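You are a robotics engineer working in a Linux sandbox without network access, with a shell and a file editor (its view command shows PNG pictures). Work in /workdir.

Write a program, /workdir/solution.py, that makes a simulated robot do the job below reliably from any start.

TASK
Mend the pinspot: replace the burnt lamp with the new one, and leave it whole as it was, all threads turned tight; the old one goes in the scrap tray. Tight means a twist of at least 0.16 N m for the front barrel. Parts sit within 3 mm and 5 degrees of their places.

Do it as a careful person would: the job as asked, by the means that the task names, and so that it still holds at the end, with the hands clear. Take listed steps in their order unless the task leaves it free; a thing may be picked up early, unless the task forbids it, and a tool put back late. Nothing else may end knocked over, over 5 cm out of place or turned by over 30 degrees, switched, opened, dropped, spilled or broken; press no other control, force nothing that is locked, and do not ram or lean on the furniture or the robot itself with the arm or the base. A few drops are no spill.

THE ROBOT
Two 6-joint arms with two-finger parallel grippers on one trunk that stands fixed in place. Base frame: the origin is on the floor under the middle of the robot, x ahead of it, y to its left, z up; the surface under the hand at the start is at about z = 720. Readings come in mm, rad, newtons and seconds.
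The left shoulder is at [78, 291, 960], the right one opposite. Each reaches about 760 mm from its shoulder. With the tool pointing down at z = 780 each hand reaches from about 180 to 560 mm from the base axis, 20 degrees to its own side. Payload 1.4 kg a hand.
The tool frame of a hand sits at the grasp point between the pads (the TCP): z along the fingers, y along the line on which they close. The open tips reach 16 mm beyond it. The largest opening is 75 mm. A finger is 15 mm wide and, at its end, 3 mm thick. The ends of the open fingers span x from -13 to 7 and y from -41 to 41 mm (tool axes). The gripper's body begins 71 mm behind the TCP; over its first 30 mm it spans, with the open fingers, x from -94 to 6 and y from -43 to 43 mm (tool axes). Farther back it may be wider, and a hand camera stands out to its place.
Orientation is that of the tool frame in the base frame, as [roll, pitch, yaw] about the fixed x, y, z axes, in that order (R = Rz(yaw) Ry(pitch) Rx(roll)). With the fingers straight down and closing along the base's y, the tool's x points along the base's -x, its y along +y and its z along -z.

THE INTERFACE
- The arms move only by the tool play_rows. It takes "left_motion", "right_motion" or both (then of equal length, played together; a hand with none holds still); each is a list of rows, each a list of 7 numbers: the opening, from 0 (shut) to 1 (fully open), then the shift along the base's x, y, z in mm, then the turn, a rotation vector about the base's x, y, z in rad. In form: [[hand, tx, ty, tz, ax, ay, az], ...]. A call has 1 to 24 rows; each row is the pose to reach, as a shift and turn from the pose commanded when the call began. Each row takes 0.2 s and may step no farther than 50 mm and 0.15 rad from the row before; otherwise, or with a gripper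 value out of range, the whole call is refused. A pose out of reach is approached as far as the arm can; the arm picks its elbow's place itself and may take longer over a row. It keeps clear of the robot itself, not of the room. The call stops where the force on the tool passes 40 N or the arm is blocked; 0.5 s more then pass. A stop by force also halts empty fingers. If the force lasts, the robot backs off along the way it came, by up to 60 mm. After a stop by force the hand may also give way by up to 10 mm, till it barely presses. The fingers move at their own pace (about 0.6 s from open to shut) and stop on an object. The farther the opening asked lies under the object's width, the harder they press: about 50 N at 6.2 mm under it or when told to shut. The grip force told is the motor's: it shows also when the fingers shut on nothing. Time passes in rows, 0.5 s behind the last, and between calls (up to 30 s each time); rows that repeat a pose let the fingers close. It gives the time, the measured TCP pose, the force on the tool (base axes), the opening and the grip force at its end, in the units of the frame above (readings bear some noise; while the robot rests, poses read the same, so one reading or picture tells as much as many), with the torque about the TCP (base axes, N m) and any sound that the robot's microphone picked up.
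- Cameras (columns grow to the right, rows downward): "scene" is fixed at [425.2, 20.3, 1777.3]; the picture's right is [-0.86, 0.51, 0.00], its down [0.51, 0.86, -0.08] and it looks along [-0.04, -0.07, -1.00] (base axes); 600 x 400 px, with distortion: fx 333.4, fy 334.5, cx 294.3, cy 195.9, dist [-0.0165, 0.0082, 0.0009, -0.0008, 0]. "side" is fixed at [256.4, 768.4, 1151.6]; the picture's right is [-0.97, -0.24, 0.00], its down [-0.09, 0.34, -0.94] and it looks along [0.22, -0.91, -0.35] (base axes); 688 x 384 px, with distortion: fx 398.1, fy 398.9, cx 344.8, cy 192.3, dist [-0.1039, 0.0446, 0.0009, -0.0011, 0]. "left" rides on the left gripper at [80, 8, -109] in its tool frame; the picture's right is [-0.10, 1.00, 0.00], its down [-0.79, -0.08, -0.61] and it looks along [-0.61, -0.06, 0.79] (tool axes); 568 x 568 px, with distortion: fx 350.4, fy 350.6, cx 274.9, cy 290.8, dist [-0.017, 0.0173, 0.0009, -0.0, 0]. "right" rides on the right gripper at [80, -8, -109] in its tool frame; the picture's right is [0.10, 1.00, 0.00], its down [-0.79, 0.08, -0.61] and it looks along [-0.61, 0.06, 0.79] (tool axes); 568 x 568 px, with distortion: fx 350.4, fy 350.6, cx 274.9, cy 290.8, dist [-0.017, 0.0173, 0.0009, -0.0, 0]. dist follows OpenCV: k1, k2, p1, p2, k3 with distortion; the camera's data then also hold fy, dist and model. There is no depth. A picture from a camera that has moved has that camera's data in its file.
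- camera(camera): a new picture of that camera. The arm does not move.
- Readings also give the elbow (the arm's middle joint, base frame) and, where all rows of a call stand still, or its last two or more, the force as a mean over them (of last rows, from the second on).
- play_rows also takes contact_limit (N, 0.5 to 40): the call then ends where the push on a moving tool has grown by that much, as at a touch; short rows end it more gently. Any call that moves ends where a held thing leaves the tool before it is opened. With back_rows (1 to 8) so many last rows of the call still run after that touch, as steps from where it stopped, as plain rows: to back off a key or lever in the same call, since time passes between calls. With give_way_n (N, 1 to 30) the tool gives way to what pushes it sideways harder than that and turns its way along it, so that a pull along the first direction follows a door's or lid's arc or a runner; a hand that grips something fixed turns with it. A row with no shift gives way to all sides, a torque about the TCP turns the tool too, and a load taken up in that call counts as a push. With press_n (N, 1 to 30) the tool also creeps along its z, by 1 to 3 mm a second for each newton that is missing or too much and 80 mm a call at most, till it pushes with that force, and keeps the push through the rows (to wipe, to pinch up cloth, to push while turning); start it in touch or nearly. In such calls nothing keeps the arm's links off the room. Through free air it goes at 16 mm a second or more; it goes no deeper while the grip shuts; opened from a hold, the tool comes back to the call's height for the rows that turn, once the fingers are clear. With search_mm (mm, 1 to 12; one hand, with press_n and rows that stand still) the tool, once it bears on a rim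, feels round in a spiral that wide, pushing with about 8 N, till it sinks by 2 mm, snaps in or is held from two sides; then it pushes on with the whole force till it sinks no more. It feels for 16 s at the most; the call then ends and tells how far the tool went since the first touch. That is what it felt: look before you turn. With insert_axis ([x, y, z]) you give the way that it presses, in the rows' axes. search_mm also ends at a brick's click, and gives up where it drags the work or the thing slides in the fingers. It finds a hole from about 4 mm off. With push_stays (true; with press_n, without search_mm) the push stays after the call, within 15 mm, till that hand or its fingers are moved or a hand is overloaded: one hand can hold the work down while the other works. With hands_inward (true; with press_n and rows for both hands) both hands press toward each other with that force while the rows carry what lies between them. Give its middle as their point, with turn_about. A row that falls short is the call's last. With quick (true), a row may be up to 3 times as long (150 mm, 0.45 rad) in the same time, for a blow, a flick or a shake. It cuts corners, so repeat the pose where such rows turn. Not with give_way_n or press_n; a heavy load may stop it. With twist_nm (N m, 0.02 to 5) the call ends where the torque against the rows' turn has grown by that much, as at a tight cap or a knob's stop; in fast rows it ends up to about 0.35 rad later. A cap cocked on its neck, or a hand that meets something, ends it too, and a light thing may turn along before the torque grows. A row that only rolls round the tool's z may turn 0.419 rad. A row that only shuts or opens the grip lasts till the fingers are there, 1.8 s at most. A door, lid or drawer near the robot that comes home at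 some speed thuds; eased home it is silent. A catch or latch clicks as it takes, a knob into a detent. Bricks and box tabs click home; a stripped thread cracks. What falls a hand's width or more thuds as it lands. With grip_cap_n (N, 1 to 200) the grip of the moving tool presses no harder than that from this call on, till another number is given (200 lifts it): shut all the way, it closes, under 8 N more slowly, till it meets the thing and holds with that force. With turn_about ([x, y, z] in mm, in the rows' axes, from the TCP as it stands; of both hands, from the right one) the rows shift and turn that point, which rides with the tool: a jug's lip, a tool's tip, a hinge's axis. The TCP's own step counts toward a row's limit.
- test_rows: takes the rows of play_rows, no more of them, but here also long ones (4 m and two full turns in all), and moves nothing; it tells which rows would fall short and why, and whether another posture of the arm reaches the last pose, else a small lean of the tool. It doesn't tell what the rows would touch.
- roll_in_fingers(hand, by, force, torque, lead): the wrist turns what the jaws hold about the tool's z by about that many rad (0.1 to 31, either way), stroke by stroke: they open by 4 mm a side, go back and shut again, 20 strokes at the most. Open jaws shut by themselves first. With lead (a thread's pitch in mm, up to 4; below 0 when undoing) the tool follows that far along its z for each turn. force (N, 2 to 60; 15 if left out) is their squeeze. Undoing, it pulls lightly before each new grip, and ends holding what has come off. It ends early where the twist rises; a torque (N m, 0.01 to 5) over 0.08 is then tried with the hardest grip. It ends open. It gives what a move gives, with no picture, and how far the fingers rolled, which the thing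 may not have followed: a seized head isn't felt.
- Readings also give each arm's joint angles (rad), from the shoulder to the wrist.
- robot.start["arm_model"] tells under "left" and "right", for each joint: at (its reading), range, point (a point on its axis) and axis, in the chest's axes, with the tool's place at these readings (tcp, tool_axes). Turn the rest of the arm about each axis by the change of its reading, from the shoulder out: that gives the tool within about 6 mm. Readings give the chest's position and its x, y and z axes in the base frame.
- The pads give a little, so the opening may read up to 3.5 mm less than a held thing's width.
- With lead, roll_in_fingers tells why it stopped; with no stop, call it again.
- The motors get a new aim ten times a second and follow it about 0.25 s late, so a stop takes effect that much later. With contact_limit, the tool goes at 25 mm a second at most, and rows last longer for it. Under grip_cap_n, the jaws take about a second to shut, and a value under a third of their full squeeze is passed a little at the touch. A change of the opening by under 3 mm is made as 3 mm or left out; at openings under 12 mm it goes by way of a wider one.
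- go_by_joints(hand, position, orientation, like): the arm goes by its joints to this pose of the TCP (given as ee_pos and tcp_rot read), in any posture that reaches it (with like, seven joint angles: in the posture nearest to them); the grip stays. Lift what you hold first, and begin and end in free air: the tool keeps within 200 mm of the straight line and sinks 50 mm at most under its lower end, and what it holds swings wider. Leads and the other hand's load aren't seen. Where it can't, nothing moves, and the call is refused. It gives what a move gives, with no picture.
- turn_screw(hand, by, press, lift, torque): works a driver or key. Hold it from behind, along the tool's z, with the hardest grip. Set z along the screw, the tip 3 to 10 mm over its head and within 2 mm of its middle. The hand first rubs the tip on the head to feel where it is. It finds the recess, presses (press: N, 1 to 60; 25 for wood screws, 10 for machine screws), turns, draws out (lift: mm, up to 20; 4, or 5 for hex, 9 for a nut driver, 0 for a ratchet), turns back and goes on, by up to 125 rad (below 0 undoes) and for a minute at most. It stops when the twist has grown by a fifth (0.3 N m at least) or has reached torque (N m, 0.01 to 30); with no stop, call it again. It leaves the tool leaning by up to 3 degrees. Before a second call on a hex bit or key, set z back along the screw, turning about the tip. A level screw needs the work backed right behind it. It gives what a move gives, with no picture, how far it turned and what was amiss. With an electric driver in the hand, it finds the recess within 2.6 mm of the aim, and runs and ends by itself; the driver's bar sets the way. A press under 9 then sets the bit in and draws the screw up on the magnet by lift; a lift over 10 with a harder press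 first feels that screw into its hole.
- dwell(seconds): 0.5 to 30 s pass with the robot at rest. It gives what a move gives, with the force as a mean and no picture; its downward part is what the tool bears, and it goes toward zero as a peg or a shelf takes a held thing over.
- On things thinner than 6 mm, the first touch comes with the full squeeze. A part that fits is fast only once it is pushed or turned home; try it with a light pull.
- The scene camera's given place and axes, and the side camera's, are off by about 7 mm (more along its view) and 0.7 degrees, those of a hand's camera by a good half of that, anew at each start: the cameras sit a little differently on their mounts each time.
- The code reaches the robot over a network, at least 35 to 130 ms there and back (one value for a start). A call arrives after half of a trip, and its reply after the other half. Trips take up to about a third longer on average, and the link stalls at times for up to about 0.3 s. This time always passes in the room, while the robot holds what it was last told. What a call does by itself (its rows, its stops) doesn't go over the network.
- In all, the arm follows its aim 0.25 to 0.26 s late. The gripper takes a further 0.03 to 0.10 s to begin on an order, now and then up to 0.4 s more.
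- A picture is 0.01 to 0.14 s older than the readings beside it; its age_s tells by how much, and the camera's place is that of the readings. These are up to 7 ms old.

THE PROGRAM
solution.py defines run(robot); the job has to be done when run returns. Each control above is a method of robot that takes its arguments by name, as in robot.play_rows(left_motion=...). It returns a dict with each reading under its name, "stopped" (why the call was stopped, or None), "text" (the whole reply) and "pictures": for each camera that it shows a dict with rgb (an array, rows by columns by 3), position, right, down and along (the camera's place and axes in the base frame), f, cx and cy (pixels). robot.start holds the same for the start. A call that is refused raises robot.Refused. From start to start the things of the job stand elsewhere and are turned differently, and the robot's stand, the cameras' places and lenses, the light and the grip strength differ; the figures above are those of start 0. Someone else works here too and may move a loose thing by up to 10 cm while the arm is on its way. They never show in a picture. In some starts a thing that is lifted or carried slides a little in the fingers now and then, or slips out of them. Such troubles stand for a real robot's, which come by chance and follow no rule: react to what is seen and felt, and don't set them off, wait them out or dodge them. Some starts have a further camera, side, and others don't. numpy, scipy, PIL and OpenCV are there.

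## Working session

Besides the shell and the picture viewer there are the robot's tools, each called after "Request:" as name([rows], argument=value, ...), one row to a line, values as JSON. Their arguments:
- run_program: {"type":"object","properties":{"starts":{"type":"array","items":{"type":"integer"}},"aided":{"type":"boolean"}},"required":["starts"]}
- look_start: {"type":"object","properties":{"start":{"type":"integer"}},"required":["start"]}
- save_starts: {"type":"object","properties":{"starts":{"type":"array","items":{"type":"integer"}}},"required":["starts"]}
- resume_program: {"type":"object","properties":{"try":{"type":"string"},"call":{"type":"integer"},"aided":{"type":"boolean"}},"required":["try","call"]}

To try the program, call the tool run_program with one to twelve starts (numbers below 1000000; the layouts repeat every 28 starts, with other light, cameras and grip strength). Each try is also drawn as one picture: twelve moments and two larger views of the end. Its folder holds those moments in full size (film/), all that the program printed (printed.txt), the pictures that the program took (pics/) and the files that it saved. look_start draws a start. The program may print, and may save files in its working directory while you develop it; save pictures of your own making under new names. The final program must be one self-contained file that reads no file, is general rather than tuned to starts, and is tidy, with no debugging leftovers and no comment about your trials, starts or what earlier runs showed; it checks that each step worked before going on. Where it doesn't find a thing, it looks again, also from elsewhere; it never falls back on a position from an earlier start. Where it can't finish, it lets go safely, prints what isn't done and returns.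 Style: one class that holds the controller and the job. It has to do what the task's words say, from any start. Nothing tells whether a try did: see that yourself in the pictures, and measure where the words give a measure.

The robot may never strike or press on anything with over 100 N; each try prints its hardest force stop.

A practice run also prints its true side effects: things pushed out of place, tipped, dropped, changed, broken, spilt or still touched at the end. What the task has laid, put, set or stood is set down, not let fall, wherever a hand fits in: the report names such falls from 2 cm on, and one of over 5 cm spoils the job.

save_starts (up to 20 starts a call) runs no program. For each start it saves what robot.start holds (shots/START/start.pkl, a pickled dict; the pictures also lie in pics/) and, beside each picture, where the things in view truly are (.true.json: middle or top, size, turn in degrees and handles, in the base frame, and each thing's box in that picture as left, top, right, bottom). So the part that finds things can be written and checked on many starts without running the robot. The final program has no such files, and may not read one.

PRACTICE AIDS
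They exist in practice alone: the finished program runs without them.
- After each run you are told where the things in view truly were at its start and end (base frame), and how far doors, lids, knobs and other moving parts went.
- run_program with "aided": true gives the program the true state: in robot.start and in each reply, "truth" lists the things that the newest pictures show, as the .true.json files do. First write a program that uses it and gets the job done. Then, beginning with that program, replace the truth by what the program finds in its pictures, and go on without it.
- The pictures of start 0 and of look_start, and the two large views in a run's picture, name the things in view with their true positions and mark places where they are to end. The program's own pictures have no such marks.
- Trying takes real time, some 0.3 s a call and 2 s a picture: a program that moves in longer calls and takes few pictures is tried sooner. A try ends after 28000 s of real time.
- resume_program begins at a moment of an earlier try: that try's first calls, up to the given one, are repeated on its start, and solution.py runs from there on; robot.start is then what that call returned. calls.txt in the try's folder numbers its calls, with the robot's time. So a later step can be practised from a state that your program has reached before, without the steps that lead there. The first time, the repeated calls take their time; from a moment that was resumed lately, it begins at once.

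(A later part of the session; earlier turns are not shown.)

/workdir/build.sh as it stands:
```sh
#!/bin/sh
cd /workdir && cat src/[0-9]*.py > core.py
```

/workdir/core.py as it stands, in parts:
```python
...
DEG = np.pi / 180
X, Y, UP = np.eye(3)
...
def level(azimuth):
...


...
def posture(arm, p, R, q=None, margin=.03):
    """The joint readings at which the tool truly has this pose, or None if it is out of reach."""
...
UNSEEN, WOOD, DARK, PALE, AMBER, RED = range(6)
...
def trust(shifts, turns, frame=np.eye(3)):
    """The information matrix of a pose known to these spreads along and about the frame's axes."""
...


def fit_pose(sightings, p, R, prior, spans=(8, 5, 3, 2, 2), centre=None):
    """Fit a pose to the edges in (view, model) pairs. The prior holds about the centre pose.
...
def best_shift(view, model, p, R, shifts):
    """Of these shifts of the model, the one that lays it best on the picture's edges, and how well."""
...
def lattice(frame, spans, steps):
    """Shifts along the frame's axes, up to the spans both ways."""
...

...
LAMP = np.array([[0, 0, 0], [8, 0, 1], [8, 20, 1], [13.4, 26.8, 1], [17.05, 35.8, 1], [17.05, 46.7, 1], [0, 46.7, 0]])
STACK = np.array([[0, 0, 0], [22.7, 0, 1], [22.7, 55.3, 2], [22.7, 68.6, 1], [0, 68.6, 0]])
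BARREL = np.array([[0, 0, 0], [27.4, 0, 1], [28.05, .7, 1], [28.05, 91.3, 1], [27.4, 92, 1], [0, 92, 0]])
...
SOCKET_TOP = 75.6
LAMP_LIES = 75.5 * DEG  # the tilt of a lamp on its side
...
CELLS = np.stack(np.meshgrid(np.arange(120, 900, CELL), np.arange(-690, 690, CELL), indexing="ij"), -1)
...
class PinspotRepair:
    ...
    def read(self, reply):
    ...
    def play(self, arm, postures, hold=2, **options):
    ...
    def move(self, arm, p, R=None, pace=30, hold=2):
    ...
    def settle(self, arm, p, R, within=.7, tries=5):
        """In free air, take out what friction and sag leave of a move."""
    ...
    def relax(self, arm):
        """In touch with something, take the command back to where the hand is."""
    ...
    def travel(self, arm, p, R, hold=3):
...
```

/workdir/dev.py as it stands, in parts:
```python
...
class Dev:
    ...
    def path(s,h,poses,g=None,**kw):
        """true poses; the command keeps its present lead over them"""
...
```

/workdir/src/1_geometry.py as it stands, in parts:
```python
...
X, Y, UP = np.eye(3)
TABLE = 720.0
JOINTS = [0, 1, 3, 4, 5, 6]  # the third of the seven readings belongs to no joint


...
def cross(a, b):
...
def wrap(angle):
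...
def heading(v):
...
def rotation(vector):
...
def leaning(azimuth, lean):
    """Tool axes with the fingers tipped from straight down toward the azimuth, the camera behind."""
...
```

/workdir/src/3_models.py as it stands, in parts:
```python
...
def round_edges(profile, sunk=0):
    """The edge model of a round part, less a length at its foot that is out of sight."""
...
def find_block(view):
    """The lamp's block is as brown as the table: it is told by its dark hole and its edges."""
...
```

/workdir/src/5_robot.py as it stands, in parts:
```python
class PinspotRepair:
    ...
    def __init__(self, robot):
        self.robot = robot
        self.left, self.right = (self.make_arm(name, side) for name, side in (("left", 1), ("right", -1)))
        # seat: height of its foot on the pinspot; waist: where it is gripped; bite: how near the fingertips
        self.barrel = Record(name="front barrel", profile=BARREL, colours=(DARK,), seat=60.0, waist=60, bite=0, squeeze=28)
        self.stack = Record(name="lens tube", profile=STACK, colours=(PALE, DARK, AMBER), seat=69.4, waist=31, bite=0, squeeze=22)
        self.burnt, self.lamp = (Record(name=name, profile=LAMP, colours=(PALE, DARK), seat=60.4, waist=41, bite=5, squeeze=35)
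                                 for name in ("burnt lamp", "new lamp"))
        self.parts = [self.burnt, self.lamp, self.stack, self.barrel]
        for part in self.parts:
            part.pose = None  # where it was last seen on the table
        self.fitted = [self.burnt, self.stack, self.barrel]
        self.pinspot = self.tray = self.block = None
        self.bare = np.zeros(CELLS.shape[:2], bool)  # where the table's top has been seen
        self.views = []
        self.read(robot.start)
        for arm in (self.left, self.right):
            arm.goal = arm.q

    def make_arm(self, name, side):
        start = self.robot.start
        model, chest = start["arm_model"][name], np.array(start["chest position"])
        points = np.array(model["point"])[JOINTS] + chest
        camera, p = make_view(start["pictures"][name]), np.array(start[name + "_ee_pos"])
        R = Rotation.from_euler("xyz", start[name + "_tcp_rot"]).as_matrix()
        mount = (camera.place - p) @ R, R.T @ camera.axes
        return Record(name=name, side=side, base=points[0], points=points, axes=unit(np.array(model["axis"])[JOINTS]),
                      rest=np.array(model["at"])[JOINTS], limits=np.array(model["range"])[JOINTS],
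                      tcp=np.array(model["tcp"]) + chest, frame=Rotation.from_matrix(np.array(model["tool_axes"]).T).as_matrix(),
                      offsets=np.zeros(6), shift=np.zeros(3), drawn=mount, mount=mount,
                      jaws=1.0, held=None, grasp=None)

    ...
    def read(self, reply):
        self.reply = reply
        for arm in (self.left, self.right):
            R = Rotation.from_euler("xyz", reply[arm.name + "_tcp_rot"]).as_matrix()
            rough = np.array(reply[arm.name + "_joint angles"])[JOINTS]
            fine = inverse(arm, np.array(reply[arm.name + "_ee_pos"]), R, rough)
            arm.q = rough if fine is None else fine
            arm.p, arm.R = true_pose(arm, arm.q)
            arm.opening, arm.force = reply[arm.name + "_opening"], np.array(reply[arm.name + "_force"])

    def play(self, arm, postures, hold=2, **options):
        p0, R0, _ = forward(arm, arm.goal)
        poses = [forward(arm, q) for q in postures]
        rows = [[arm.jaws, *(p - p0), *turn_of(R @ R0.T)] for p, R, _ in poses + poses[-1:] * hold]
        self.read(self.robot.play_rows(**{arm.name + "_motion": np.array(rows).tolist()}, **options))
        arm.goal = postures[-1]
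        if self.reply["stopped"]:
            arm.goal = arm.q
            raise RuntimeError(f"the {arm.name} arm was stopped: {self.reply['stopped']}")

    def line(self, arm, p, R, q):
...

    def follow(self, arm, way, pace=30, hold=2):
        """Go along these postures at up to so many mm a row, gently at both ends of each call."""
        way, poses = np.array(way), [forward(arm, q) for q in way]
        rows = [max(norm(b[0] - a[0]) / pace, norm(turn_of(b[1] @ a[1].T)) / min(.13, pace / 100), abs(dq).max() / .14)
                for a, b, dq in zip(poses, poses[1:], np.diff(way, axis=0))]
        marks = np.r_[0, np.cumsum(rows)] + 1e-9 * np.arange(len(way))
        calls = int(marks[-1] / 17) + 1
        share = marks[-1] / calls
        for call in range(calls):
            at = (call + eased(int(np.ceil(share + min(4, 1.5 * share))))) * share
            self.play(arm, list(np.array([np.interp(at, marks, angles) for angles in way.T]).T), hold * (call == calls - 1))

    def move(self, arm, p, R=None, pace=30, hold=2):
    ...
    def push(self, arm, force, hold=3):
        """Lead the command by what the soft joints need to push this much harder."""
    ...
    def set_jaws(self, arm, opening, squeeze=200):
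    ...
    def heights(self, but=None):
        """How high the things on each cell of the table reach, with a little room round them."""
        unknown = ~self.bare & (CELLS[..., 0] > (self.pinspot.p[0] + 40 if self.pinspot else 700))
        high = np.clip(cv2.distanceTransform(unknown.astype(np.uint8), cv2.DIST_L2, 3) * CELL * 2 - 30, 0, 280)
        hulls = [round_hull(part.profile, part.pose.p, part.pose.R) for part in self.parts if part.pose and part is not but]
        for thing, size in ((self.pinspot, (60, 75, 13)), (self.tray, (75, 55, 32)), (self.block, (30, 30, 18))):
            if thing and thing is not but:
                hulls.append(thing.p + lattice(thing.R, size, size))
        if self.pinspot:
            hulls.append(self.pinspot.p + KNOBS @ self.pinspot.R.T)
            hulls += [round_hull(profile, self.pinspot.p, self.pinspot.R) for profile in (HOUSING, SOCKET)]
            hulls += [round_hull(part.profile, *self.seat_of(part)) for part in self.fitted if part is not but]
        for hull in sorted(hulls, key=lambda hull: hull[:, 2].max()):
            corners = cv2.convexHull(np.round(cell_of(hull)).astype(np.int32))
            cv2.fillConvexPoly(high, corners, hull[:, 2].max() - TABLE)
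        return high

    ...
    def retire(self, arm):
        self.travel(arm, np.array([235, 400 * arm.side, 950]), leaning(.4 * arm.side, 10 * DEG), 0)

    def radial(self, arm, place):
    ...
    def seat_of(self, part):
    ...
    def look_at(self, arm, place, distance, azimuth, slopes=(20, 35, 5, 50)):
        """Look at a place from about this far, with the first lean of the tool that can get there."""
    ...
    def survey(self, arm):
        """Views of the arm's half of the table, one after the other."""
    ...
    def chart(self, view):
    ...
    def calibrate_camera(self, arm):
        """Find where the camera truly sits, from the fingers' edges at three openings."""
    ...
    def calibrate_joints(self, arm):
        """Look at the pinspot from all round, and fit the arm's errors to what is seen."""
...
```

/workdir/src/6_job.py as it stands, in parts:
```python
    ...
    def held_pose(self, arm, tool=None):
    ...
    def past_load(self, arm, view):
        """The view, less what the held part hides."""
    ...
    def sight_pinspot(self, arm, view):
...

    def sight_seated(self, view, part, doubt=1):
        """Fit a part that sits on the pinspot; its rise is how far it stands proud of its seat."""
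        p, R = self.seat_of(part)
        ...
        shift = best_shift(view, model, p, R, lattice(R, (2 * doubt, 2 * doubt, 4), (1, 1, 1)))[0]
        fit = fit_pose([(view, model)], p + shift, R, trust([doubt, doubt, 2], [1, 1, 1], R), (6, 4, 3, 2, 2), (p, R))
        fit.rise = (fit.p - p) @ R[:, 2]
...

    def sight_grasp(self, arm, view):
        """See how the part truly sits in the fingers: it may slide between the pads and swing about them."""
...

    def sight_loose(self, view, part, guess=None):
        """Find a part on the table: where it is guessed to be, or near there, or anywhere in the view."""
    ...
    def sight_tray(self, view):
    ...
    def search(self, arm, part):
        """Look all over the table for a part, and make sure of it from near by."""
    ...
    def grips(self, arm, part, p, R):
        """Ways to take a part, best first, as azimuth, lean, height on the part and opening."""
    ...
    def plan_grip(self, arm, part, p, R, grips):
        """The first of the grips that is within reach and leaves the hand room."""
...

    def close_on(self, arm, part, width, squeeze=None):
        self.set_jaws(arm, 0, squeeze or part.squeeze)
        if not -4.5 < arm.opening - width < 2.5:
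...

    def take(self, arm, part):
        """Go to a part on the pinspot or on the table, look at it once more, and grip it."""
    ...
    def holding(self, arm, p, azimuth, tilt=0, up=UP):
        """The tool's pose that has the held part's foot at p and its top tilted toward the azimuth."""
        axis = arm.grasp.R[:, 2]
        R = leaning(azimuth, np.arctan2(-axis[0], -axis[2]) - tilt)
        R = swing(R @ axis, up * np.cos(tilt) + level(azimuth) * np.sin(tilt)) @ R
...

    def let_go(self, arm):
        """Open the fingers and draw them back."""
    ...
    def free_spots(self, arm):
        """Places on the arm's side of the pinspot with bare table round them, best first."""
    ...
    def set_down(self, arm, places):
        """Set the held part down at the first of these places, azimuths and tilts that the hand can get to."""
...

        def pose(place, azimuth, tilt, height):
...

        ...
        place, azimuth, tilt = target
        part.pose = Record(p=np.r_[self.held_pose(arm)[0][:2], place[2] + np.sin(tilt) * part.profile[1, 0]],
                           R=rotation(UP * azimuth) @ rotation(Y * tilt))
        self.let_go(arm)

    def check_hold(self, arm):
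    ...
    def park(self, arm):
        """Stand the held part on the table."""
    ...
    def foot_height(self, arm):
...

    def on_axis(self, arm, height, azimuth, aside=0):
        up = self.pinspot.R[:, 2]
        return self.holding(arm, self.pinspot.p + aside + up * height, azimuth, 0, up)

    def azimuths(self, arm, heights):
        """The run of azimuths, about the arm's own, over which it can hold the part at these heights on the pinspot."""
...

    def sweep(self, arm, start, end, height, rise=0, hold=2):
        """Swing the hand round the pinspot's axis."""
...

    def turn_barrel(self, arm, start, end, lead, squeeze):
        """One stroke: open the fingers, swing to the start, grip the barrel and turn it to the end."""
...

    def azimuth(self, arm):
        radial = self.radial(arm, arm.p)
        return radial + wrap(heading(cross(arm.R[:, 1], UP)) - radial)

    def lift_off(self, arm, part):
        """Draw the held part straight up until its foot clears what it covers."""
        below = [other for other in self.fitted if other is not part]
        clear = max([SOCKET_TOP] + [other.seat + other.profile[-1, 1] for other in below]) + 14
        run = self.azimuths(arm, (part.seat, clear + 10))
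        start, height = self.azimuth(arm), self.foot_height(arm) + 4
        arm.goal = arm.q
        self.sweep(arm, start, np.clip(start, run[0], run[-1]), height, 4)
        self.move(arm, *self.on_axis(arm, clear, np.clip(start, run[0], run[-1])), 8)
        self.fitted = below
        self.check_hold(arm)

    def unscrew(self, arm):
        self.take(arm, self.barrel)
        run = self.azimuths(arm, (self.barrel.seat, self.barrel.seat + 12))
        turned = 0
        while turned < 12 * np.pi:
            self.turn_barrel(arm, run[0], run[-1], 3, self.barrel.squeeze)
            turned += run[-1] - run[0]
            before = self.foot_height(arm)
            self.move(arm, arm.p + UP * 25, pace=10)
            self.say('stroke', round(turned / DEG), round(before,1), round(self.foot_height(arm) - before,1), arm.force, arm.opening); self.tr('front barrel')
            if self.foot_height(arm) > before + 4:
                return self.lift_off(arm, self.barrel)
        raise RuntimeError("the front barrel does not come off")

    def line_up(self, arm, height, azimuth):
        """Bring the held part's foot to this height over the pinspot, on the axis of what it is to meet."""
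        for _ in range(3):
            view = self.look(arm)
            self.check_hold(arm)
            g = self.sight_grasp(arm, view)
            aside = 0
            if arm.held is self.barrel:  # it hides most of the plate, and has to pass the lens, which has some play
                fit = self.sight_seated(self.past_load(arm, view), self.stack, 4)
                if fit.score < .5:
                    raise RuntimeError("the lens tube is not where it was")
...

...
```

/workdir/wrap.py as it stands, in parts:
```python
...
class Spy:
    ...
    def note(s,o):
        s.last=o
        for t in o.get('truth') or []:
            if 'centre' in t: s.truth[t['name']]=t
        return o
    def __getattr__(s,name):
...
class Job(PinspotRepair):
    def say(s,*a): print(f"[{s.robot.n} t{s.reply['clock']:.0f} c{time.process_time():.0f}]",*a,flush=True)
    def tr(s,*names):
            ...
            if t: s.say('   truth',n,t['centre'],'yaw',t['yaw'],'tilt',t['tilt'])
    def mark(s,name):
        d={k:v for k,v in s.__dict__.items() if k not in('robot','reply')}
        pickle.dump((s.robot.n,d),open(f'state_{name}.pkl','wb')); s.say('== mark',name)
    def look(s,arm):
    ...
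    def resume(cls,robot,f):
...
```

Request:
resume_program(try="runs/023_start0", call=184)

```text
start 0: the program ran to its end; ended at 590 s after 72 calls; force stops 0; side effects: none; picture: runs/028_start0/film.png
truly, at the start (base frame, mm): amber filter lens middle [405.0, 30.0, 848.0], turned -90.0 degrees; new lamp middle [422.0, 278.0, 734.0], turned -62.0 degrees; front barrel middle [405.0, 30.0, 826.0], turned -90.0 degrees; scrap tray top [408.0, -300.0, 724.0], turned -52.0 degrees; pinspot body middle [405.0, 30.0, 758.0], turned -90.0 degrees; lamp block middle [326.0, 314.0, 729.0], turned -77.0 degrees; scrap tray middle [408.0, -300.0, 736.0], turned -52.0 degrees
truly, at the end (base frame, mm): lens tube middle [401.0, 30.0, 817.0], turned -69.0 degrees; amber filter lens middle [401.0, 29.0, 848.0], turned -79.0 degrees; new lamp middle [422.0, 278.0, 734.0], turned -62.0 degrees; front barrel middle [405.0, -128.0, 766.0], turned 114.0 degrees; scrap tray top [408.0, -300.0, 724.0], turned -52.0 degrees; pinspot body middle [401.0, 30.0, 758.0], turned -86.0 degrees; lamp block middle [326.0, 314.0, 729.0], turned -77.0 degrees; scrap tray middle [408.0, -300.0, 736.0], turned -52.0 degrees; pinspot leaflet middle [725.0, 77.0, 853.0], turned -102.0 degrees
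0 lag [ 4. 15.  4.  9. 14. -1.] [-1.77  3.47  7.3 ] [-0.27  0.27 -0.65] [ 1.31 -0.71  1.82] [-0.27 -0.15 -0.48] [ 0.44 -0.15 -0.98] [-0.15 -0.03 -0.78] [ 0.26  0.08 -1.09]
0 lag [ 0. 10. 11.  8.  1.  6.] [1.53 1.54 7.08] [-0.86  0.1  -0.33] [ 0.74 -0.14 -0.04] [-0.17  0.29  0.06] [-0.37 -0.31  0.56] [0.44 0.38 2.49] [-0.24 -0.3  -0.37]
0 lag [-2. 16.  6.  4. -5. -1.] [1.9  0.56 8.7 ] [-1.25 -0.73 -0.75] [1.25 1.22 2.82] [ 0.55 -0.59  0.76] [ 0.28 -0.47 -0.76] [ 0.78 -0.78 -0.66] [-0.61 -0.74  0.53]
1 lag [-1. 18. -7.  7.  6.  8.] [-2.75 -0.16  4.33] [ 0.18  0.4  -0.53] [-0.45 -0.69  0.08] [0.46 0.39 0.  ] [ 2.14 -0.04  0.65] [ 1.04 -0.11  1.63] [1.06 0.2  1.33]
1 lag [-4. 12.  3.  7. -8. 16.] [ 1.11 -0.86  5.68] [0.58 0.02 1.17] [-0.37  0.15 -2.  ] [0.4  1.04 1.67] [1.1  0.51 2.26] [0.41 0.03 2.47] [0.53 0.54 2.46]
1 lag [2. 8. 0. 2. 4. 7.] [0.08 0.49 3.54] [-0.68  0.65  1.15] [ 0.8   0.37 -0.6 ] [ 0.98 -0.97 -0.71] [ 0.69 -1.05  0.17] [ 0.9  -1.05 -0.43] [ 0.22 -1.12 -1.05]
2 lag [ 0.  9.  1.  7. 10.  1.] [ 0.13 -1.54  3.21] [0.99 0.84 0.38] [-0.21  0.27 -0.35] [-0.23 -1.02  0.59] [-1.12 -1.3   1.06] [ 0.1  -0.31  1.58] [ 0.11 -0.71  2.07]
2 lag [-1. -1.  1.  1.  6.  3.] [ 0.44 -1.28 -0.06] [0.26 0.33 1.13] [-0.06 -0.47 -1.55] [ 0.65 -0.07  1.85] [0.78 0.24 1.05] [ 0.38 -0.25  0.53] [ 0.49 -0.56  1.93]
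2 lag [ 2. 10.  2.  1. 11.  5.] [1.22 0.3  5.34] [-0.32  0.06  0.14] [-0.11 -0.17 -1.18] [-0.03 -0.66  0.84] [ 0.28 -0.46  1.14] [0.19 0.06 0.15] [ 0.3  -0.35  1.54]
```

```bash
cd /workdir; python - <<'E'
s=open('src/6_job.py').read()
a=s.index('    def line_up')
s=s[:a]+'''    def line_up(self, arm):
        """Look how the held part and the pinspot truly stand."""
        view = self.look(arm)
        self.check_hold(arm)
        g = self.sight_grasp(arm, view)
        if arm.held is self.barrel:  # it hides most of the plate
            fit = self.sight_seated(self.past_load(arm, view), self.stack, 4)
            if fit.score < .5:
                raise RuntimeError("the lens tube is not where it was")
            self.pinspot.p = fit.p - self.pinspot.R[:, 2] * self.stack.seat
            self.say('stack', round(fit.score, 2), round(fit.rise, 1))
        else:
            self.sight_pinspot(arm, view)
        self.say('line up', self.held_pose(arm)[0] - self.pinspot.p, 'grasp', round(g.score, 2), arm.grasp.p, arm.grasp.R[:, 2] / DEG, 'pin', round(self.pinspot.score, 2), self.pinspot.p, self.pinspot.R[:2, 2] / DEG)

    def enter(self, arm):
        """Start the held part over or into its place. It goes in canted, so that its rim guides it like a chamfer."""
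        part = arm.held
        entry = max([SOCKET_TOP] + [other.seat + other.profile[-1, 1] for other in self.fitted])
        cant = (14 if part.profile is LAMP else -7) * DEG
        run = self.azimuths(arm, (part.seat, entry + 25))
        azimuth = run[len(run) // 2]
        self.travel(arm, *self.on_axis(arm, entry + 25, azimuth))
        self.line_up(arm)
        for short in (1.3, 2.8, 0, 1.3, 4):
            arm.goal = arm.q
            self.move(arm, *self.on_axis(arm, entry + 10, azimuth), 8)
            self.line_up(arm)
            aside = -level(azimuth) * short
            self.settle(arm, *self.on_axis(arm, entry + 6.5, azimuth, aside, cant), .6)
            arm.goal = arm.q
            self.say('  before', self.held_pose(arm)[0] - self.pinspot.p - aside)
            self.move(arm, *self.on_axis(arm, entry - 8, azimuth, aside, cant), 4)
            self.say('  canted', self.held_pose(arm)[0] - self.pinspot.p - UP * entry, arm.force)
            self.move(arm, *self.on_axis(arm, entry - 12, azimuth), 4)
            self.say('  straight', self.held_pose(arm)[0] - self.pinspot.p - UP * entry, arm.force)
            self.check_hold(arm)
            if self.foot_height(arm) < entry - 5:
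                return
            self.relax(arm)
        raise RuntimeError(f"the {part.name} does not go into its place")

    def slide_down(self, arm, depth):
        """Lower the part until its foot is at this height, feeling round where it catches."""
        azimuth, caught = self.azimuth(arm), 0
        while self.foot_height(arm) > depth:
            before = self.foot_height(arm)
            p, R = self.on_axis(arm, max(before - 16, depth - 8), azimuth)
            if caught > 3:
                raise RuntimeError(f"the {arm.held.name} sticks on its way down")
            if caught:
                turns = np.linspace(0, 1, 22)
                self.play(arm, [posture(arm, p + level(4 * np.pi * s + caught) * np.sin(np.pi * s) * (1 + caught), R, arm.q, -.05) for s in turns])
            else:
                self.move(arm, p, R, 6, 1)
            self.say('  slide', caught, self.held_pose(arm)[0] - self.pinspot.p, arm.force)
            self.check_hold(arm)
            caught = caught + 1 if before - self.foot_height(arm) < 2 else 0
'''
s=s.replace('''    def on_axis(self, arm, height, azimuth, aside=0):
        up = self.pinspot.R[:, 2]
        return self.holding(arm, self.pinspot.p + aside + up * height, azimuth, 0, up)''','''    def on_axis(self, arm, height, azimuth, aside=0, tilt=0):
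        up = self.pinspot.R[:, 2]
        return self.holding(arm, self.pinspot.p + aside + up * height, azimuth, tilt, up)''')
s=s.replace('trust([doubt, doubt, 2], [1, 1, 1], R)','trust([doubt, doubt, 2], [.3, .3, 1] if part is self.stack else [2, 2, 1], R)')
open('src/6_job.py','w').write(s)
E
./build.sh
cat > solution.py <<'E'
import sys; sys.path.insert(0,'/workdir')
from wrap import *
def run(robot):
    J=Job.resume(robot,'023_start0/state_parked.pkl'); a=J.right
    J.barrel.pose=J.sight_loose(J.look(a),J.barrel); J.say(J.barrel.pose.p)
    J.take(a,J.barrel); J.move(a,a.p+UP*30,pace=10); J.barrel.pose=None
    for k in range(3):
        J.enter(a); J.look(a); J.tr('front barrel','amber filter lens','lens tube')
        if k<2: J.relax(a); J.move(a,a.p+UP*35,pace=6)
    J.slide_down(a,J.barrel.seat+9); J.mark('on'); J.look(a); J.tr('front barrel')
    run=J.azimuths(a,(58,72))
    for k in range(11):
        try: J.turn_barrel(a,run[-1],run[0],-6,20)
        except RuntimeError as e: J.say(e)
        J.say('stroke',k,round(J.foot_height(a),1),a.force,np.array(J.reply['right_ft_torque'])*100,a.opening,J.reply['right_grip_force'],[l for l in J.reply['text'].split('\n') if 'heard' in l]); J.look(a); J.tr('front barrel'); J.mark(f's{k}')
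E
```

```text
(no output)
```

Request:
resume_program(try="runs/023_start0", call=184, aided=true)

```text
start 0: the program ran to its end; ended at 679 s after 155 calls; force stops 0; side effects: none; picture: runs/029_start0/film.png
truly, at the start (base frame, mm): amber filter lens middle [405.0, 30.0, 848.0], turned -90.0 degrees; new lamp middle [422.0, 278.0, 734.0], turned -62.0 degrees; front barrel middle [405.0, 30.0, 826.0], turned -90.0 degrees; scrap tray top [408.0, -300.0, 724.0], turned -52.0 degrees; pinspot body middle [405.0, 30.0, 758.0], turned -90.0 degrees; lamp block middle [326.0, 314.0, 729.0], turned -77.0 degrees; scrap tray middle [408.0, -300.0, 736.0], turned -52.0 degrees
truly, at the end (base frame, mm): lens tube middle [397.0, 27.0, 817.0], turned -73.0 degrees; amber filter lens middle [397.0, 27.0, 848.0], turned -82.0 degrees; new lamp middle [422.0, 278.0, 734.0], turned -62.0 degrees; front barrel middle [397.0, 27.0, 826.0], turned 125.0 degrees; scrap tray top [408.0, -300.0, 724.0], turned -52.0 degrees; pinspot body middle [397.0, 27.0, 758.0], turned -90.0 degrees; lamp block middle [326.0, 314.0, 729.0], turned -77.0 degrees; pinspot leaflet middle [725.0, 77.0, 853.0], turned -102.0 degrees; scrap tray middle [408.0, -300.0, 736.0], turned -52.0 degrees
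 t482 c4]   slide 0 [ 2.2  1.8 89.4] [ 0.   0.  -0.9]
[243 t484 c4]   slide 0 [ 1.9  1.6 80. ] [-0.3 -0.3 -1.1]
[244 t485 c4]   slide 0 [ 1.6  1.6 71.7] [ 0.4 -0.4 -0.5]
[245 t486 c4]   slide 0 [ 1.5  1.3 68.3] [-0.5  0.3 -0.6]
[245 t486 c4] == mark on
[246 t486 c4]    truth front barrel [401.0, 31.0, 839.0] yaw 132.0 tilt 1
[253 t503 c4] stroke 0 60.5 [-1.7 -2.8  1.3] [4. 4. 6.] 55.2 18.4 []
[254 t503 c4]    truth front barrel [401.0, 30.0, 831.0] yaw 2.0 tilt 0
[254 t503 c4] == mark s0
[262 t522 c4] stroke 1 61.9 [-1.6 -2.8  1. ] [ 1. -2. 10.] 54.0 19.1 []
[263 t522 c4]    truth front barrel [401.0, 30.0, 831.0] yaw -127.0 tilt 0
[263 t522 c4] == mark s1
[272 t542 c4] stroke 2 58.2 [ 0.4 -1.4  0.9] [-17.  12.   5.] 55.4 18.5 []
[273 t542 c4]    truth front barrel [401.0, 30.0, 830.0] yaw 105.0 tilt 0
[273 t542 c4] == mark s2
[280 t559 c4] stroke 3 62.0 [-1.5 -2.3  0.6] [12. -1.  6.] 55.6 19.7 []
[281 t559 c4]    truth front barrel [401.0, 30.0, 829.0] yaw -25.0 tilt 0
[281 t559 c4] == mark s3
[290 t579 c5] stroke 4 57.5 [-1.6 -2.   0.9] [11. -4.  7.] 54.0 16.7 []
[291 t579 c5]    truth front barrel [401.0, 30.0, 829.0] yaw -155.0 tilt 0
[291 t579 c5] == mark s4
[299 t598 c5] stroke 5 58.1 [-3.1 -3.3  1.5] [ 22. -15.   2.] 55.2 17.4 []
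[300 t598 c5]    truth front barrel [401.0, 30.0, 828.0] yaw 76.0 tilt 0
[300 t598 c5] == mark s5
[307 t616 c5] stroke 6 60.6 [-1.6 -3.2  1.6] [24. -9.  5.] 55.6 18.0 []
[308 t616 c5]    truth front barrel [401.0, 30.0, 827.0] yaw -55.0 tilt 0
[308 t616 c5] == mark s6
[317 t636 c5] stroke 7 62.4 [-2.7 -3.   0.7] [21. -7.  8.] 54.0 16.8 []
[318 t636 c5]    truth front barrel [401.0, 30.0, 826.0] yaw 175.0 tilt 0
[318 t636 c5] == mark s7
[326 t654 c5] stroke 8 62.7 [ 3.3 -4.6  0. ] [21.  9. 25.] 49.2 16.2 []
[327 t654 c5]    truth front barrel [400.0, 30.0, 826.0] yaw 129.0 tilt 0
[327 t654 c5] == mark s8
[336 t678 c5] the right arm was stopped: stopped in row 15 (right hand): the held thing left the tool; the commanded pose is now the measured one
[336 t678 c5] stroke 9 71.9 [-0.7 -3.2 -0.8] [-1. -5.  2.] 3.6 0.1 []
[337 t678 c6]    truth front barrel [397.0, 27.0, 826.0] yaw 125.0 tilt 0
[337 t678 c6] == mark s9
[338 t679 c6] the right arm was stopped: stopped in row 1 (right hand): the held thing left the tool; the commanded pose is now the measured one
[338 t679 c6] stroke 10 72.1 [-0.3 -0.4 -0.8] [-3.  2.  2.] 0.0 38.4 []
[339 t679 c6]    truth front barrel [397.0, 27.0, 826.0] yaw 125.0 tilt 0
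[339 t679 c6] == mark s10
```

```bash
cd /workdir; grep -v "== mark" runs/029_start0/printed.txt | cut -c1-220 | head -48
```

```text
[185 t388 c1] [ 418.8 -138.8  719.5]
[195 t409 c2] stack 0.78 -1.3
[195 t409 c2] line up [  9.1  -0.5 166.2] grasp 0.69 [24.4  0.1 55.8] [-23.9   0.2 -52.1] pin 0.86 [417.3  22.1 718.6] [0.2 0.2]
[197 t411 c2] stack 0.81 0.8
[197 t411 c2] line up [ -0.2   1.6 145.3] grasp 0.61 [24.4  0.1 55.8] [-23.9   0.2 -52.1] pin 0.86 [416.6  21.8 719.4] [0.2 0.2]
[199 t415 c2]   before [  0.8   0.5 144.1]
[200 t418 c2]   canted [3.2 3.  2.2] [2.7 1.9 1.3]
[201 t420 c2]   straight [ 3.9  3.2 -0.5] [-1.5 -1.9 -0.6]
[204 t424 c2] stack 0.58 1.2
[204 t424 c2] line up [ -0.3   2.8 153. ] grasp 0.65 [26.   0.1 54.9] [-25.5   0.2 -51.3] pin 0.86 [418.4  20.9 720.6] [0.2 0.2]
[209 t431 c2]   before [ -0.1   0.4 146. ]
[210 t434 c2]   canted [-1.  -0.4 -2.2] [-0.2 -0.1  0.2]
[211 t436 c2]   straight [ 1.6  1.6 -9.6] [-0.8 -0.7 -1.2]
[212 t436 c2]    truth front barrel [403.0, 32.0, 895.0] yaw 131.0 tilt 0
[212 t436 c2]    truth amber filter lens [402.0, 31.0, 848.0] yaw -78.0 tilt 0
[212 t436 c2]    truth lens tube [401.0, 30.0, 817.0] yaw -69.0 tilt 0
[216 t442 c3] stack 0.68 0.1
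[216 t442 c3] line up [  0.3  -0.7 163.1] grasp 0.71 [26.   0.1 54.9] [-25.6   0.2 -51.3] pin 0.86 [418.2  21.9 720.7] [0.2 0.2]
[218 t444 c3] stack 0.62 -0.2
[218 t444 c3] line up [  1.6   1.2 155.5] grasp 0.67 [26.   0.1 54.9] [-25.5   0.2 -51.3] pin 0.86 [418.4  21.4 720.5] [0.2 0.2]
[221 t449 c3]   before [  0.5   0.3 146.4]
[222 t452 c3]   canted [-0.7  0.6 -1.5] [ 0.7  0.7 -1.2]
[223 t455 c3]   straight [ 1.2  1.8 -5.6] [-1.9 -1.  -1.1]
[224 t455 c3]    truth front barrel [402.0, 32.0, 899.0] yaw 132.0 tilt 0
[224 t455 c3]    truth amber filter lens [402.0, 31.0, 848.0] yaw -78.0 tilt 0
[224 t455 c3]    truth lens tube [401.0, 30.0, 817.0] yaw -69.0 tilt 0
[228 t460 c3] stack 0.73 0.5
[228 t460 c3] line up [  1.    0.6 169.1] grasp 0.67 [26.   0.1 54.8] [-25.7   0.2 -51.2] pin 0.86 [418.5  21.9 721. ] [0.2 0.2]
[230 t463 c3] stack 0.62 3.2
[230 t463 c3] line up [  1.8   1.3 144.4] grasp 0.65 [25.9  0.1 55. ] [-24.9   0.1 -51.6] pin 0.86 [415.9  19.5 724.2] [0.2 0.2]
[234 t469 c3]   before [  0.7   1.  145.5]
[235 t471 c3]   canted [-0.6 -0.1 -1.8] [-0.3  0.1 -0.7]
[236 t474 c3]   straight [ 1.7  1.7 -6.9] [-1. -1. -2.]
[237 t474 c3]    truth front barrel [400.0, 31.0, 902.0] yaw 132.0 tilt 1
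[237 t474 c3]    truth amber filter lens [401.0, 31.0, 848.0] yaw -79.0 tilt 0
[237 t474 c3]    truth lens tube [401.0, 30.0, 817.0] yaw -69.0 tilt 0
[238 t476 c3]   slide 0 [  1.6   1.3 123.3] [-0.7 -0.8 -0.9]
[239 t477 c4]   slide 0 [  1.1   2.3 113.8] [ 3.6  2.7 -0.5]
[240 t479 c4]   slide 0 [  1.9   2.8 106.3] [-0.3 -0.6 -0.9]
[241 t481 c4]   slide 0 [ 2.2  2.1 97.6] [-0.2  0.2 -1. ]
[242 t482 c4]   slide 0 [ 2.2  1.8 89.4] [ 0.   0.  -0.9]
[243 t484 c4]   slide 0 [ 1.9  1.6 80. ] [-0.3 -0.3 -1.1]
[244 t485 c4]   slide 0 [ 1.6  1.6 71.7] [ 0.4 -0.4 -0.5]
[245 t486 c4]   slide 0 [ 1.5  1.3 68.3] [-0.5  0.3 -0.6]
[246 t486 c4]    truth front barrel [401.0, 31.0, 839.0] yaw 132.0 tilt 1
[253 t503 c4] stroke 0 60.5 [-1.7 -2.8  1.3] [4. 4. 6.] 55.2 18.4 []
[254 t503 c4]    truth front barrel [401.0, 30.0, 831.0] yaw 2.0 tilt 0
[262 t522 c4] stroke 1 61.9 [-1.6 -2.8  1. ] [ 1. -2. 10.] 54.0 19.1 []
```

```bash
cd /workdir; python - <<'E'
s=open('src/5_robot.py').read()
s=s.replace('''        self.bare = np.zeros(CELLS.shape[:2], bool)  # where the table's top has been seen
        self.views = []
''','''        self.bare = np.zeros(CELLS.shape[:2], bool)  # where the table's top has been seen
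        self.scrapped = self.tight = self.snapped = False
''')
s=s.replace("jaws=1.0, held=None, grasp=None)","jaws=1.0, held=None, grasp=None, calibrated=False, retired=False)")
s=s.replace('''        self.reply = reply
''','''        self.reply = reply
        self.snapped |= "snap" in reply["text"].partition("heard:")[2]
''')
s=s.replace('''arm.opening, arm.force = reply[arm.name + "_opening"], np.array(reply[arm.name + "_force"])''','''arm.opening, arm.force, arm.torque = (np.array(reply[f"{arm.name}_{key}"]) for key in ("opening", "force", "ft_torque"))''')
s=s.replace('''        arm.goal = postures[-1]
        if self.reply["stopped"]:
            arm.goal = arm.q
            raise RuntimeError(f"the {arm.name} arm was stopped: {self.reply['stopped']}")
''','''        arm.goal, arm.retired = postures[-1], False
        if self.reply["stopped"]:
            arm.goal = arm.q
            if "twist_nm" not in options:
                raise RuntimeError(f"the {arm.name} arm was {self.reply['stopped']}")
''')
s=s.replace('def follow(self, arm, way, pace=30, hold=2):','def follow(self, arm, way, pace=30, hold=2, **options):')
s=s.replace('''hold * (call == calls - 1))
''','''hold * (call == calls - 1), **options)
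            if self.reply["stopped"]:
                return
''')
s=s.replace('''        self.travel(arm, np.array([235, 400 * arm.side, 950]), leaning(.4 * arm.side, 10 * DEG), 0)
''','''        if not arm.retired:
            self.travel(arm, np.array([235, 400 * arm.side, 950]), leaning(.4 * arm.side, 10 * DEG), 0)
            arm.retired = True

    def use(self, arm):
        self.retire(self.left if arm is self.right else self.right)
        return arm
''')
s=s.replace('''        for thing, size in ((self.pinspot, (60, 75, 13)), (self.tray, (75, 55, 32)), (self.block, (30, 30, 18))):
            if thing and thing is not but:
                hulls.append(thing.p + lattice(thing.R, size, size))
''','''        for thing, size in ((self.pinspot, (60, 75, 13)), (self.block, (30, 30, 18))):
            if thing:
                hulls.append(thing.p + lattice(thing.R, size, size))
''')
s=s.replace('''        for hull in sorted(hulls, key=lambda hull: hull[:, 2].max()):
''','''        hulls.sort(key=lambda hull: hull[:, 2].max())
        if self.tray:  # its walls, then the floor between them
            hulls[:0] = [self.tray.p + lattice(self.tray.R, size, size) for size in ((78, 58, 32), (68, 48, 4))]
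        for hull in hulls:
''')
open('src/5_robot.py','w').write(s)

s=open('src/6_job.py').read()
a=s.index('    def sight_seated'); b=s.index('    def sight_grasp')
s=s[:a]+'''    def sight_seated(self, view, part, doubt=1, height=3):
        """Fit a part that sits on the pinspot; its rise is how far it stands proud of its seat."""
        p, R = self.seat_of(part)
        model = round_edges(part.profile, 17 if part.profile is LAMP else 0)
        shift = best_shift(view, model, p, R, lattice(R, (2 * doubt, 2 * doubt, 2 * height), (1, 1, 1)))[0]
        fit = fit_pose([(view, model)], p + shift, R, trust([doubt, doubt, height], .5, R), (5, 3, 2, 2), (p, R))
        fit.rise = (fit.p - p) @ R[:, 2]
        return fit

'''+s[b:]
a=s.index('    def sweep(')
s=s[:a]+'''    def azimuth(self, arm):
        radial = self.radial(arm, arm.p)
        return radial + wrap(heading(cross(arm.R[:, 1], UP)) - radial)

    def sweep(self, arm, start, end, height, rise=0, **options):
        """Swing the hand round the pinspot's axis."""
        way = [arm.goal]
        for share in np.linspace(0, 1, 2 + int(abs(end - start) / .1)):
            way.append(posture(arm, *self.on_axis(arm, height + share * rise, start + share * (end - start)), way[-1], -.05))
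        if any(q is None for q in way):
            raise RuntimeError(f"the {arm.name} arm does not reach round the pinspot")
        self.follow(arm, way, **options)

    def stroke(self, arm, start, end, lead, **options):
        """Open the fingers, swing to the start, grip the barrel again and turn it to the end."""
        self.relax(arm)
        self.set_jaws(arm, 75)
        arm.held, arm.goal = None, arm.q
        self.sweep(arm, self.azimuth(arm), start, self.barrel.seat + 2)
        self.settle(arm, *self.on_axis(arm, self.barrel.seat + 2, start), 1.2, 1)
        self.close_on(arm, self.barrel, 2 * BARREL[2, 0])
        arm.held = self.barrel
        self.sweep(arm, start, end, self.foot_height(arm) + lead / 2, lead / 2, **options)

    def comes_up(self, arm, lift):
        """Pull by asking for so many mm of lift. Does the part follow?"""
        before = self.foot_height(arm)
        self.move(arm, arm.p + UP * lift, pace=10)
        self.say('  pull', round(self.foot_height(arm) - before, 1), arm.force, arm.opening)
        return self.foot_height(arm) > before + 4

    def unscrew(self, arm):
        run = self.azimuths(arm, (self.barrel.seat, self.barrel.seat + 20))
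        self.tight = False
        for _ in range(int(10 * np.pi / max(run[-1] - run[0], 1))):
            self.stroke(arm, run[0], run[-1], 4)
            if self.comes_up(arm, 25):
                return
        raise RuntimeError("the front barrel does not come off")

    def tighten(self, arm):
        """Twist the barrel on by degrees. Does it hold against three times the twist that counts as tight?"""
        self.set_jaws(arm, 0, 40)
        start, height = self.azimuth(arm), self.foot_height(arm)
        for step in range(7):
            self.sweep(arm, start - step * 1.2 * DEG, start - (step + 1) * 1.2 * DEG, height, hold=3)
            self.say('  tighten', round((start - self.azimuth(arm)) / DEG, 1), arm.torque * 100, arm.opening)
            if arm.torque[2] > 3 * TIGHT:
                return True
        return False

    def screw_on(self, arm):
        self.take(arm, self.barrel)
        run = self.azimuths(arm, (self.barrel.seat - 4, self.barrel.seat + 8))
        for _ in range(int(11 * np.pi / max(run[-1] - run[0], 1))):
            self.stroke(arm, run[-1], run[0], -6, twist_nm=.25)
            self.say('  stroke', arm.force, arm.torque * 100, arm.opening, self.reply['stopped'])
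            if self.reply["stopped"] and self.tighten(arm):
                self.let_go(arm)
                self.tight = True
                return
        raise RuntimeError("the front barrel does not come tight")

    def unplug(self, arm):
        before = self.foot_height(arm)
        for _ in range(10):
            self.push(arm, 3 * UP)
            self.say('  unplug', round(self.foot_height(arm) - before, 1), arm.force, arm.opening)
            self.check_hold(arm)
            if self.foot_height(arm) > before + 5:
                if arm.force[2] > -8:
                    return
                break
        self.relax(arm)
        raise RuntimeError("the burnt lamp does not come out")

    def plug_in(self, arm):
        """Press the lamp home, and try it with a light pull."""
        self.snapped = False
        for _ in range(7):
            self.push(arm, -4 * UP)
            self.say('  plug', round(self.foot_height(arm), 1), arm.force, arm.opening, self.snapped)
            if self.snapped:
                break
        self.relax(arm)
        if self.comes_up(arm, 12):
            raise RuntimeError("the new lamp does not snap in")

    def lift_off(self, arm):
        """Draw the held part straight up until its foot clears what it covers."""
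        self.fitted.pop()
        clear = self.entry() + 14
        run = self.azimuths(arm, (arm.held.seat, clear + 10))
        start, height = self.azimuth(arm), self.foot_height(arm) + 4
        end = np.clip(start, run[0], run[-1])
        arm.goal = arm.q
        self.sweep(arm, start, end, height, 4)
        self.move(arm, *self.on_axis(arm, max(clear, height + 4), end), 8)
        self.check_hold(arm)

    def entry(self):
        """The height of the pinspot as it stands."""
        return max([SOCKET_TOP] + [part.seat + part.profile[-1, 1] for part in self.fitted])

    def line_up(self, arm, doubt):
        """Look how the held part and the pinspot truly stand."""
        view = self.look(arm)
        self.check_hold(arm)
        g = self.sight_grasp(arm, view)
        if arm.held is self.barrel:  # it hides most of the plate
            fit = self.sight_seated(self.past_load(arm, view), self.stack, doubt, doubt / 5)
            if fit.score < .5:
                raise RuntimeError("the lens tube is not where it was")
            self.pinspot.p = fit.p - self.pinspot.R[:, 2] * self.stack.seat
            self.say('  stack', round(fit.score, 2), round(fit.rise, 1))
        else:
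            self.sight_pinspot(arm, view)
        self.say('  line up', self.held_pose(arm)[0] - self.pinspot.p, 'grasp', round(g.score, 2), arm.grasp.p, arm.grasp.R[:, 2] / DEG, 'pin', round(self.pinspot.score, 2), self.pinspot.count, self.pinspot.p, self.pinspot.R[:2, 2] / DEG)

    def enter(self, arm):
        """Start the held part over or into its place. It goes in canted, so that its rim guides it like a chamfer."""
        part, entry = arm.held, self.entry()
        run = self.azimuths(arm, (part.seat, entry + 28))
        azimuth = run[len(run) // 2]
        self.travel(arm, *self.on_axis(arm, entry + 28, azimuth))
        self.line_up(arm, 5)
        for short in (1, 1.7, .3, 1, 2.3):
            arm.goal = arm.q
            self.move(arm, *self.on_axis(arm, entry + 14, azimuth), 8)
            self.line_up(arm, 1)
            aside, cant = -level(azimuth) * short * part.short, part.cant * DEG
            self.settle(arm, *self.on_axis(arm, entry + 7, azimuth, aside, cant), .6)
            arm.goal = arm.q
            self.say('  before', self.held_pose(arm)[0] - self.pinspot.p - aside - UP * entry)
            self.move(arm, *self.on_axis(arm, entry - 10, azimuth, aside, cant), 4)
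            self.say('  canted', self.held_pose(arm)[0] - self.pinspot.p - UP * entry, arm.force)
            self.move(arm, *self.on_axis(arm, entry - 13, azimuth), 4)
            self.say('  straight', self.held_pose(arm)[0] - self.pinspot.p - UP * entry, arm.force)
            self.check_hold(arm)
            if self.foot_height(arm) < entry - 4:
                return
            self.relax(arm)
        raise RuntimeError(f"the {part.name} does not go into its place")

    def slide_down(self, arm, proud):
        """Lower the part until it bears, no more than this proud of its seat, feeling round where it catches."""
        azimuth, seat, caught = self.azimuth(arm), arm.held.seat, 0
        while caught < 4:
            before = self.foot_height(arm)
            p, R = self.on_axis(arm, max(before - 16, seat + proud - 14), azimuth)
            if caught:
                self.play(arm, [posture(arm, p + level(4 * np.pi * s + caught) * np.sin(np.pi * s) * (1 + caught), R, arm.q, -.05)
                                for s in np.linspace(0, 1, 22)])
            else:
                self.move(arm, p, R, 6, 1)
            self.say('  slide', caught, self.held_pose(arm)[0] - self.pinspot.p - UP * seat, arm.force)
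            self.check_hold(arm)
            caught = caught + 1 if before - self.foot_height(arm) < 2 else 0
            if caught and self.foot_height(arm) < seat + proud:
                return
        raise RuntimeError(f"the {arm.held.name} sticks on its way down")

    # ------------------------------------------------------------ the job

    def prepare(self, arm):
        """Calibrate the arm and chart its half of the table."""
        self.calibrate_camera(arm)
        m = self.calibrate_joints(arm)
        for _, view in zip(range(4), self.survey(arm)):
            self.chart(view)
            self.sight_tray(view)
            self.block = find_block(view) or self.block
        arm.calibrated = True
        self.say(arm.name, 'ready', arm.offsets / DEG, m, self.pinspot.p)

    def remove(self, arm, part):
        self.take(arm, part)
        if part is self.barrel:
            self.unscrew(arm)
        elif part.profile is LAMP:
            self.unplug(arm)
        self.lift_off(arm)

    def fetch(self, arm, part):
        """Take a part up from the table. Does the hand hold it so that it can fit it?"""
        if not part.pose:
            self.search(arm, part)
        fit_to_use = self.take(arm, part)
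        part.pose = None
        self.move(arm, arm.p + UP * 35, pace=10)
        self.check_hold(arm)
        return fit_to_use

    def lay_lamp(self, arm):
        """Lay the lamp down again, in the open and turned so that it can be taken the right way."""
        part, axis = arm.held, self.held_pose(arm)[1][:, 2]
        flipped = axis @ level(self.azimuth(arm)) < 0
        places = [(spot, self.radial(arm, spot) + turn * DEG) for spot in self.free_spots(arm) for turn in (-75, 75, -60, 60, -90, 90)]
        good = [(spot, toward + np.pi * flipped, LAMP_LIES * (-1 if flipped else 1)) for spot, toward in places
                if self.plan_grip(arm, part, *(pose := (spot + UP * 8 - level(toward) * 22, rotation(UP * toward) @ rotation(Y * LAMP_LIES))), self.grips(arm, part, *pose)[:1])]
        self.set_down(arm, good)

    def scrap(self, arm):
        for distance in (300, 380):
            view = self.tray and self.look_at(arm, self.tray.p, distance, self.radial(arm, self.tray.p), (5, 20, 35))
            if view and self.sight_tray(self.past_load(arm, view)):
                break
        else:
            if not any(self.sight_tray(self.past_load(arm, view)) for view in self.survey(arm)):
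                raise RuntimeError("the scrap tray is nowhere in sight")
        radial = self.radial(arm, self.tray.p)
        self.set_down(arm, [(self.tray.p + UP * 4 - level(radial + turn * DEG) * back, radial + turn * DEG, tilt)
                            for tilt in (LAMP_LIES, 60 * DEG, 45 * DEG, 0) for back in (0, 12) for turn in (0, 30, -30, 60, -60, 85, -85)])
        self.scrapped, self.burnt.pose = True, None

    def install(self, arm):
        part = arm.held
        self.enter(arm)
        self.slide_down(arm, part.proud)
        if part is self.lamp:
            self.plug_in(arm)
        self.let_go(arm)
        self.fitted.append(part)
        view = self.look(arm)
        self.sight_pinspot(arm, view)
        fit = self.sight_seated(view, part)
        self.say('  seated', round(fit.score, 2), fit.count, round(fit.rise, 1))

    def advance(self):
        """Do the next thing that the state of the work calls for. Returns False when all is done."""
        for arm in (self.left, self.right):
            if not arm.calibrated:
                self.prepare(self.use(arm))
                if arm is self.left:
                    self.search(arm, self.lamp)
                return True
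        if self.right.held is self.burnt:
            self.scrap(self.right)
        elif self.burnt in self.fitted:
            if self.right.held:
                self.park(self.right)
            else:
                self.remove(self.use(self.right), self.fitted[-1])
        elif len(self.fitted) < 3:
            part = (self.lamp, self.stack, self.barrel)[len(self.fitted)]
            arm = self.use(self.left if part is self.lamp else self.right)
            if arm.held:
                self.install(arm)
            elif not self.fetch(arm, part):
                self.lay_lamp(arm)
        elif not self.tight:
            self.screw_on(self.use(self.right))
        else:
            self.retire(self.right)
            return False
        return True
'''
s=s.replace('def close_on(self, arm, part, width, squeeze=None):','def close_on(self, arm, part, width):').replace('squeeze or part.squeeze','part.squeeze')
s=s.replace('''        axis = arm.grasp.R[:, 2]
        R = leaning(azimuth, np.arctan2(-axis[0], -axis[2]) - tilt)''','''        axis = arm.grasp.R[:, 2]
        R = leaning(azimuth, np.arctan2(-axis[0], -axis[2]) - tilt)''')
s=s.replace('''np.sin(tilt) * part.profile[1, 0]],
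                           R=rotation(UP * azimuth) @ rotation(Y * tilt))''','''abs(np.sin(tilt)) * part.profile[1, 0]],
                           R=rotation(UP * azimuth) @ rotation(Y * tilt))''')
open('src/6_job.py','w').write(s)
s=open('src/5_robot.py').read()
a=s.index('        # seat: height'); b=s.index('        self.parts = [')
s=s[:a]+'''        # seat: the height of its foot on the pinspot; proud: how far above that it may stop when lowered
        # waist: where it is gripped; bite: how far toward the fingertips; squeeze: with how many newtons
        # cant, short: its tilt (degrees) and its offset toward the arm as it enters
        self.barrel = Record(name="front barrel", profile=BARREL, colours=(DARK,), seat=60.0, proud=11,
                             waist=60, bite=0, squeeze=28, cant=-8, short=2.3)
        self.stack = Record(name="lens tube", profile=STACK, colours=(PALE, AMBER), seat=69.4, proud=3,
                            waist=31, bite=0, squeeze=22, cant=-6, short=2)
        self.burnt, self.lamp = (Record(name=name, profile=LAMP, colours=(PALE, DARK), seat=60.4, proud=8,
                                        waist=41, bite=5, squeeze=35, cant=14, short=1.5) for name in ("burnt lamp", "new lamp"))
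'''+s[b:]
open('src/5_robot.py','w').write(s)
s=open('src/1_geometry.py').read()
s=s.replace('TABLE = 720.0\n','TABLE = 720.0\nTIGHT = 0.16  # N m\n')
open('src/1_geometry.py','w').write(s)
s=open('wrap.py').read()
s=s.replace('''    def mark(s,name):''','''    def go(s):
        k=0
        while True:
            more=s.advance(); k+=1
            s.say('state',[p.name for p in s.fitted],'held',[a.held and a.held.name for a in(s.left,s.right)],'scrapped',s.scrapped,'tight',s.tight)
            s.mark(f'{s.robot.n}')
            if not more: break
    def mark(s,name):''')
s=s.replace("open(f'state_{name}.pkl','wb')); s.say('== mark',name)","open(f'state_{name}.pkl','wb'))")
s=s.replace("        s.last=o\n","        s.last=o\n        if 'heard' in o['text']: print('    ',s.n,[l for l in o['text'].split('\\n') if 'heard' in l],[k for k in o if 'hear' in k or 'sound' in k])\n")
open('wrap.py','w').write(s)
E
./build.sh
cat > solution.py <<'E'
import sys; sys.path.insert(0,'/workdir')
from wrap import *
def run(robot):
    out=sys.stdout; sys.stdout=open('log.txt','w',buffering=1)
    try: Job(Spy(robot)).go()
    except Exception as e: traceback.print_exc(file=sys.stdout); print('FAILED',repr(e),file=out)
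E
python -c "import core"
```

```text
(no output)
```

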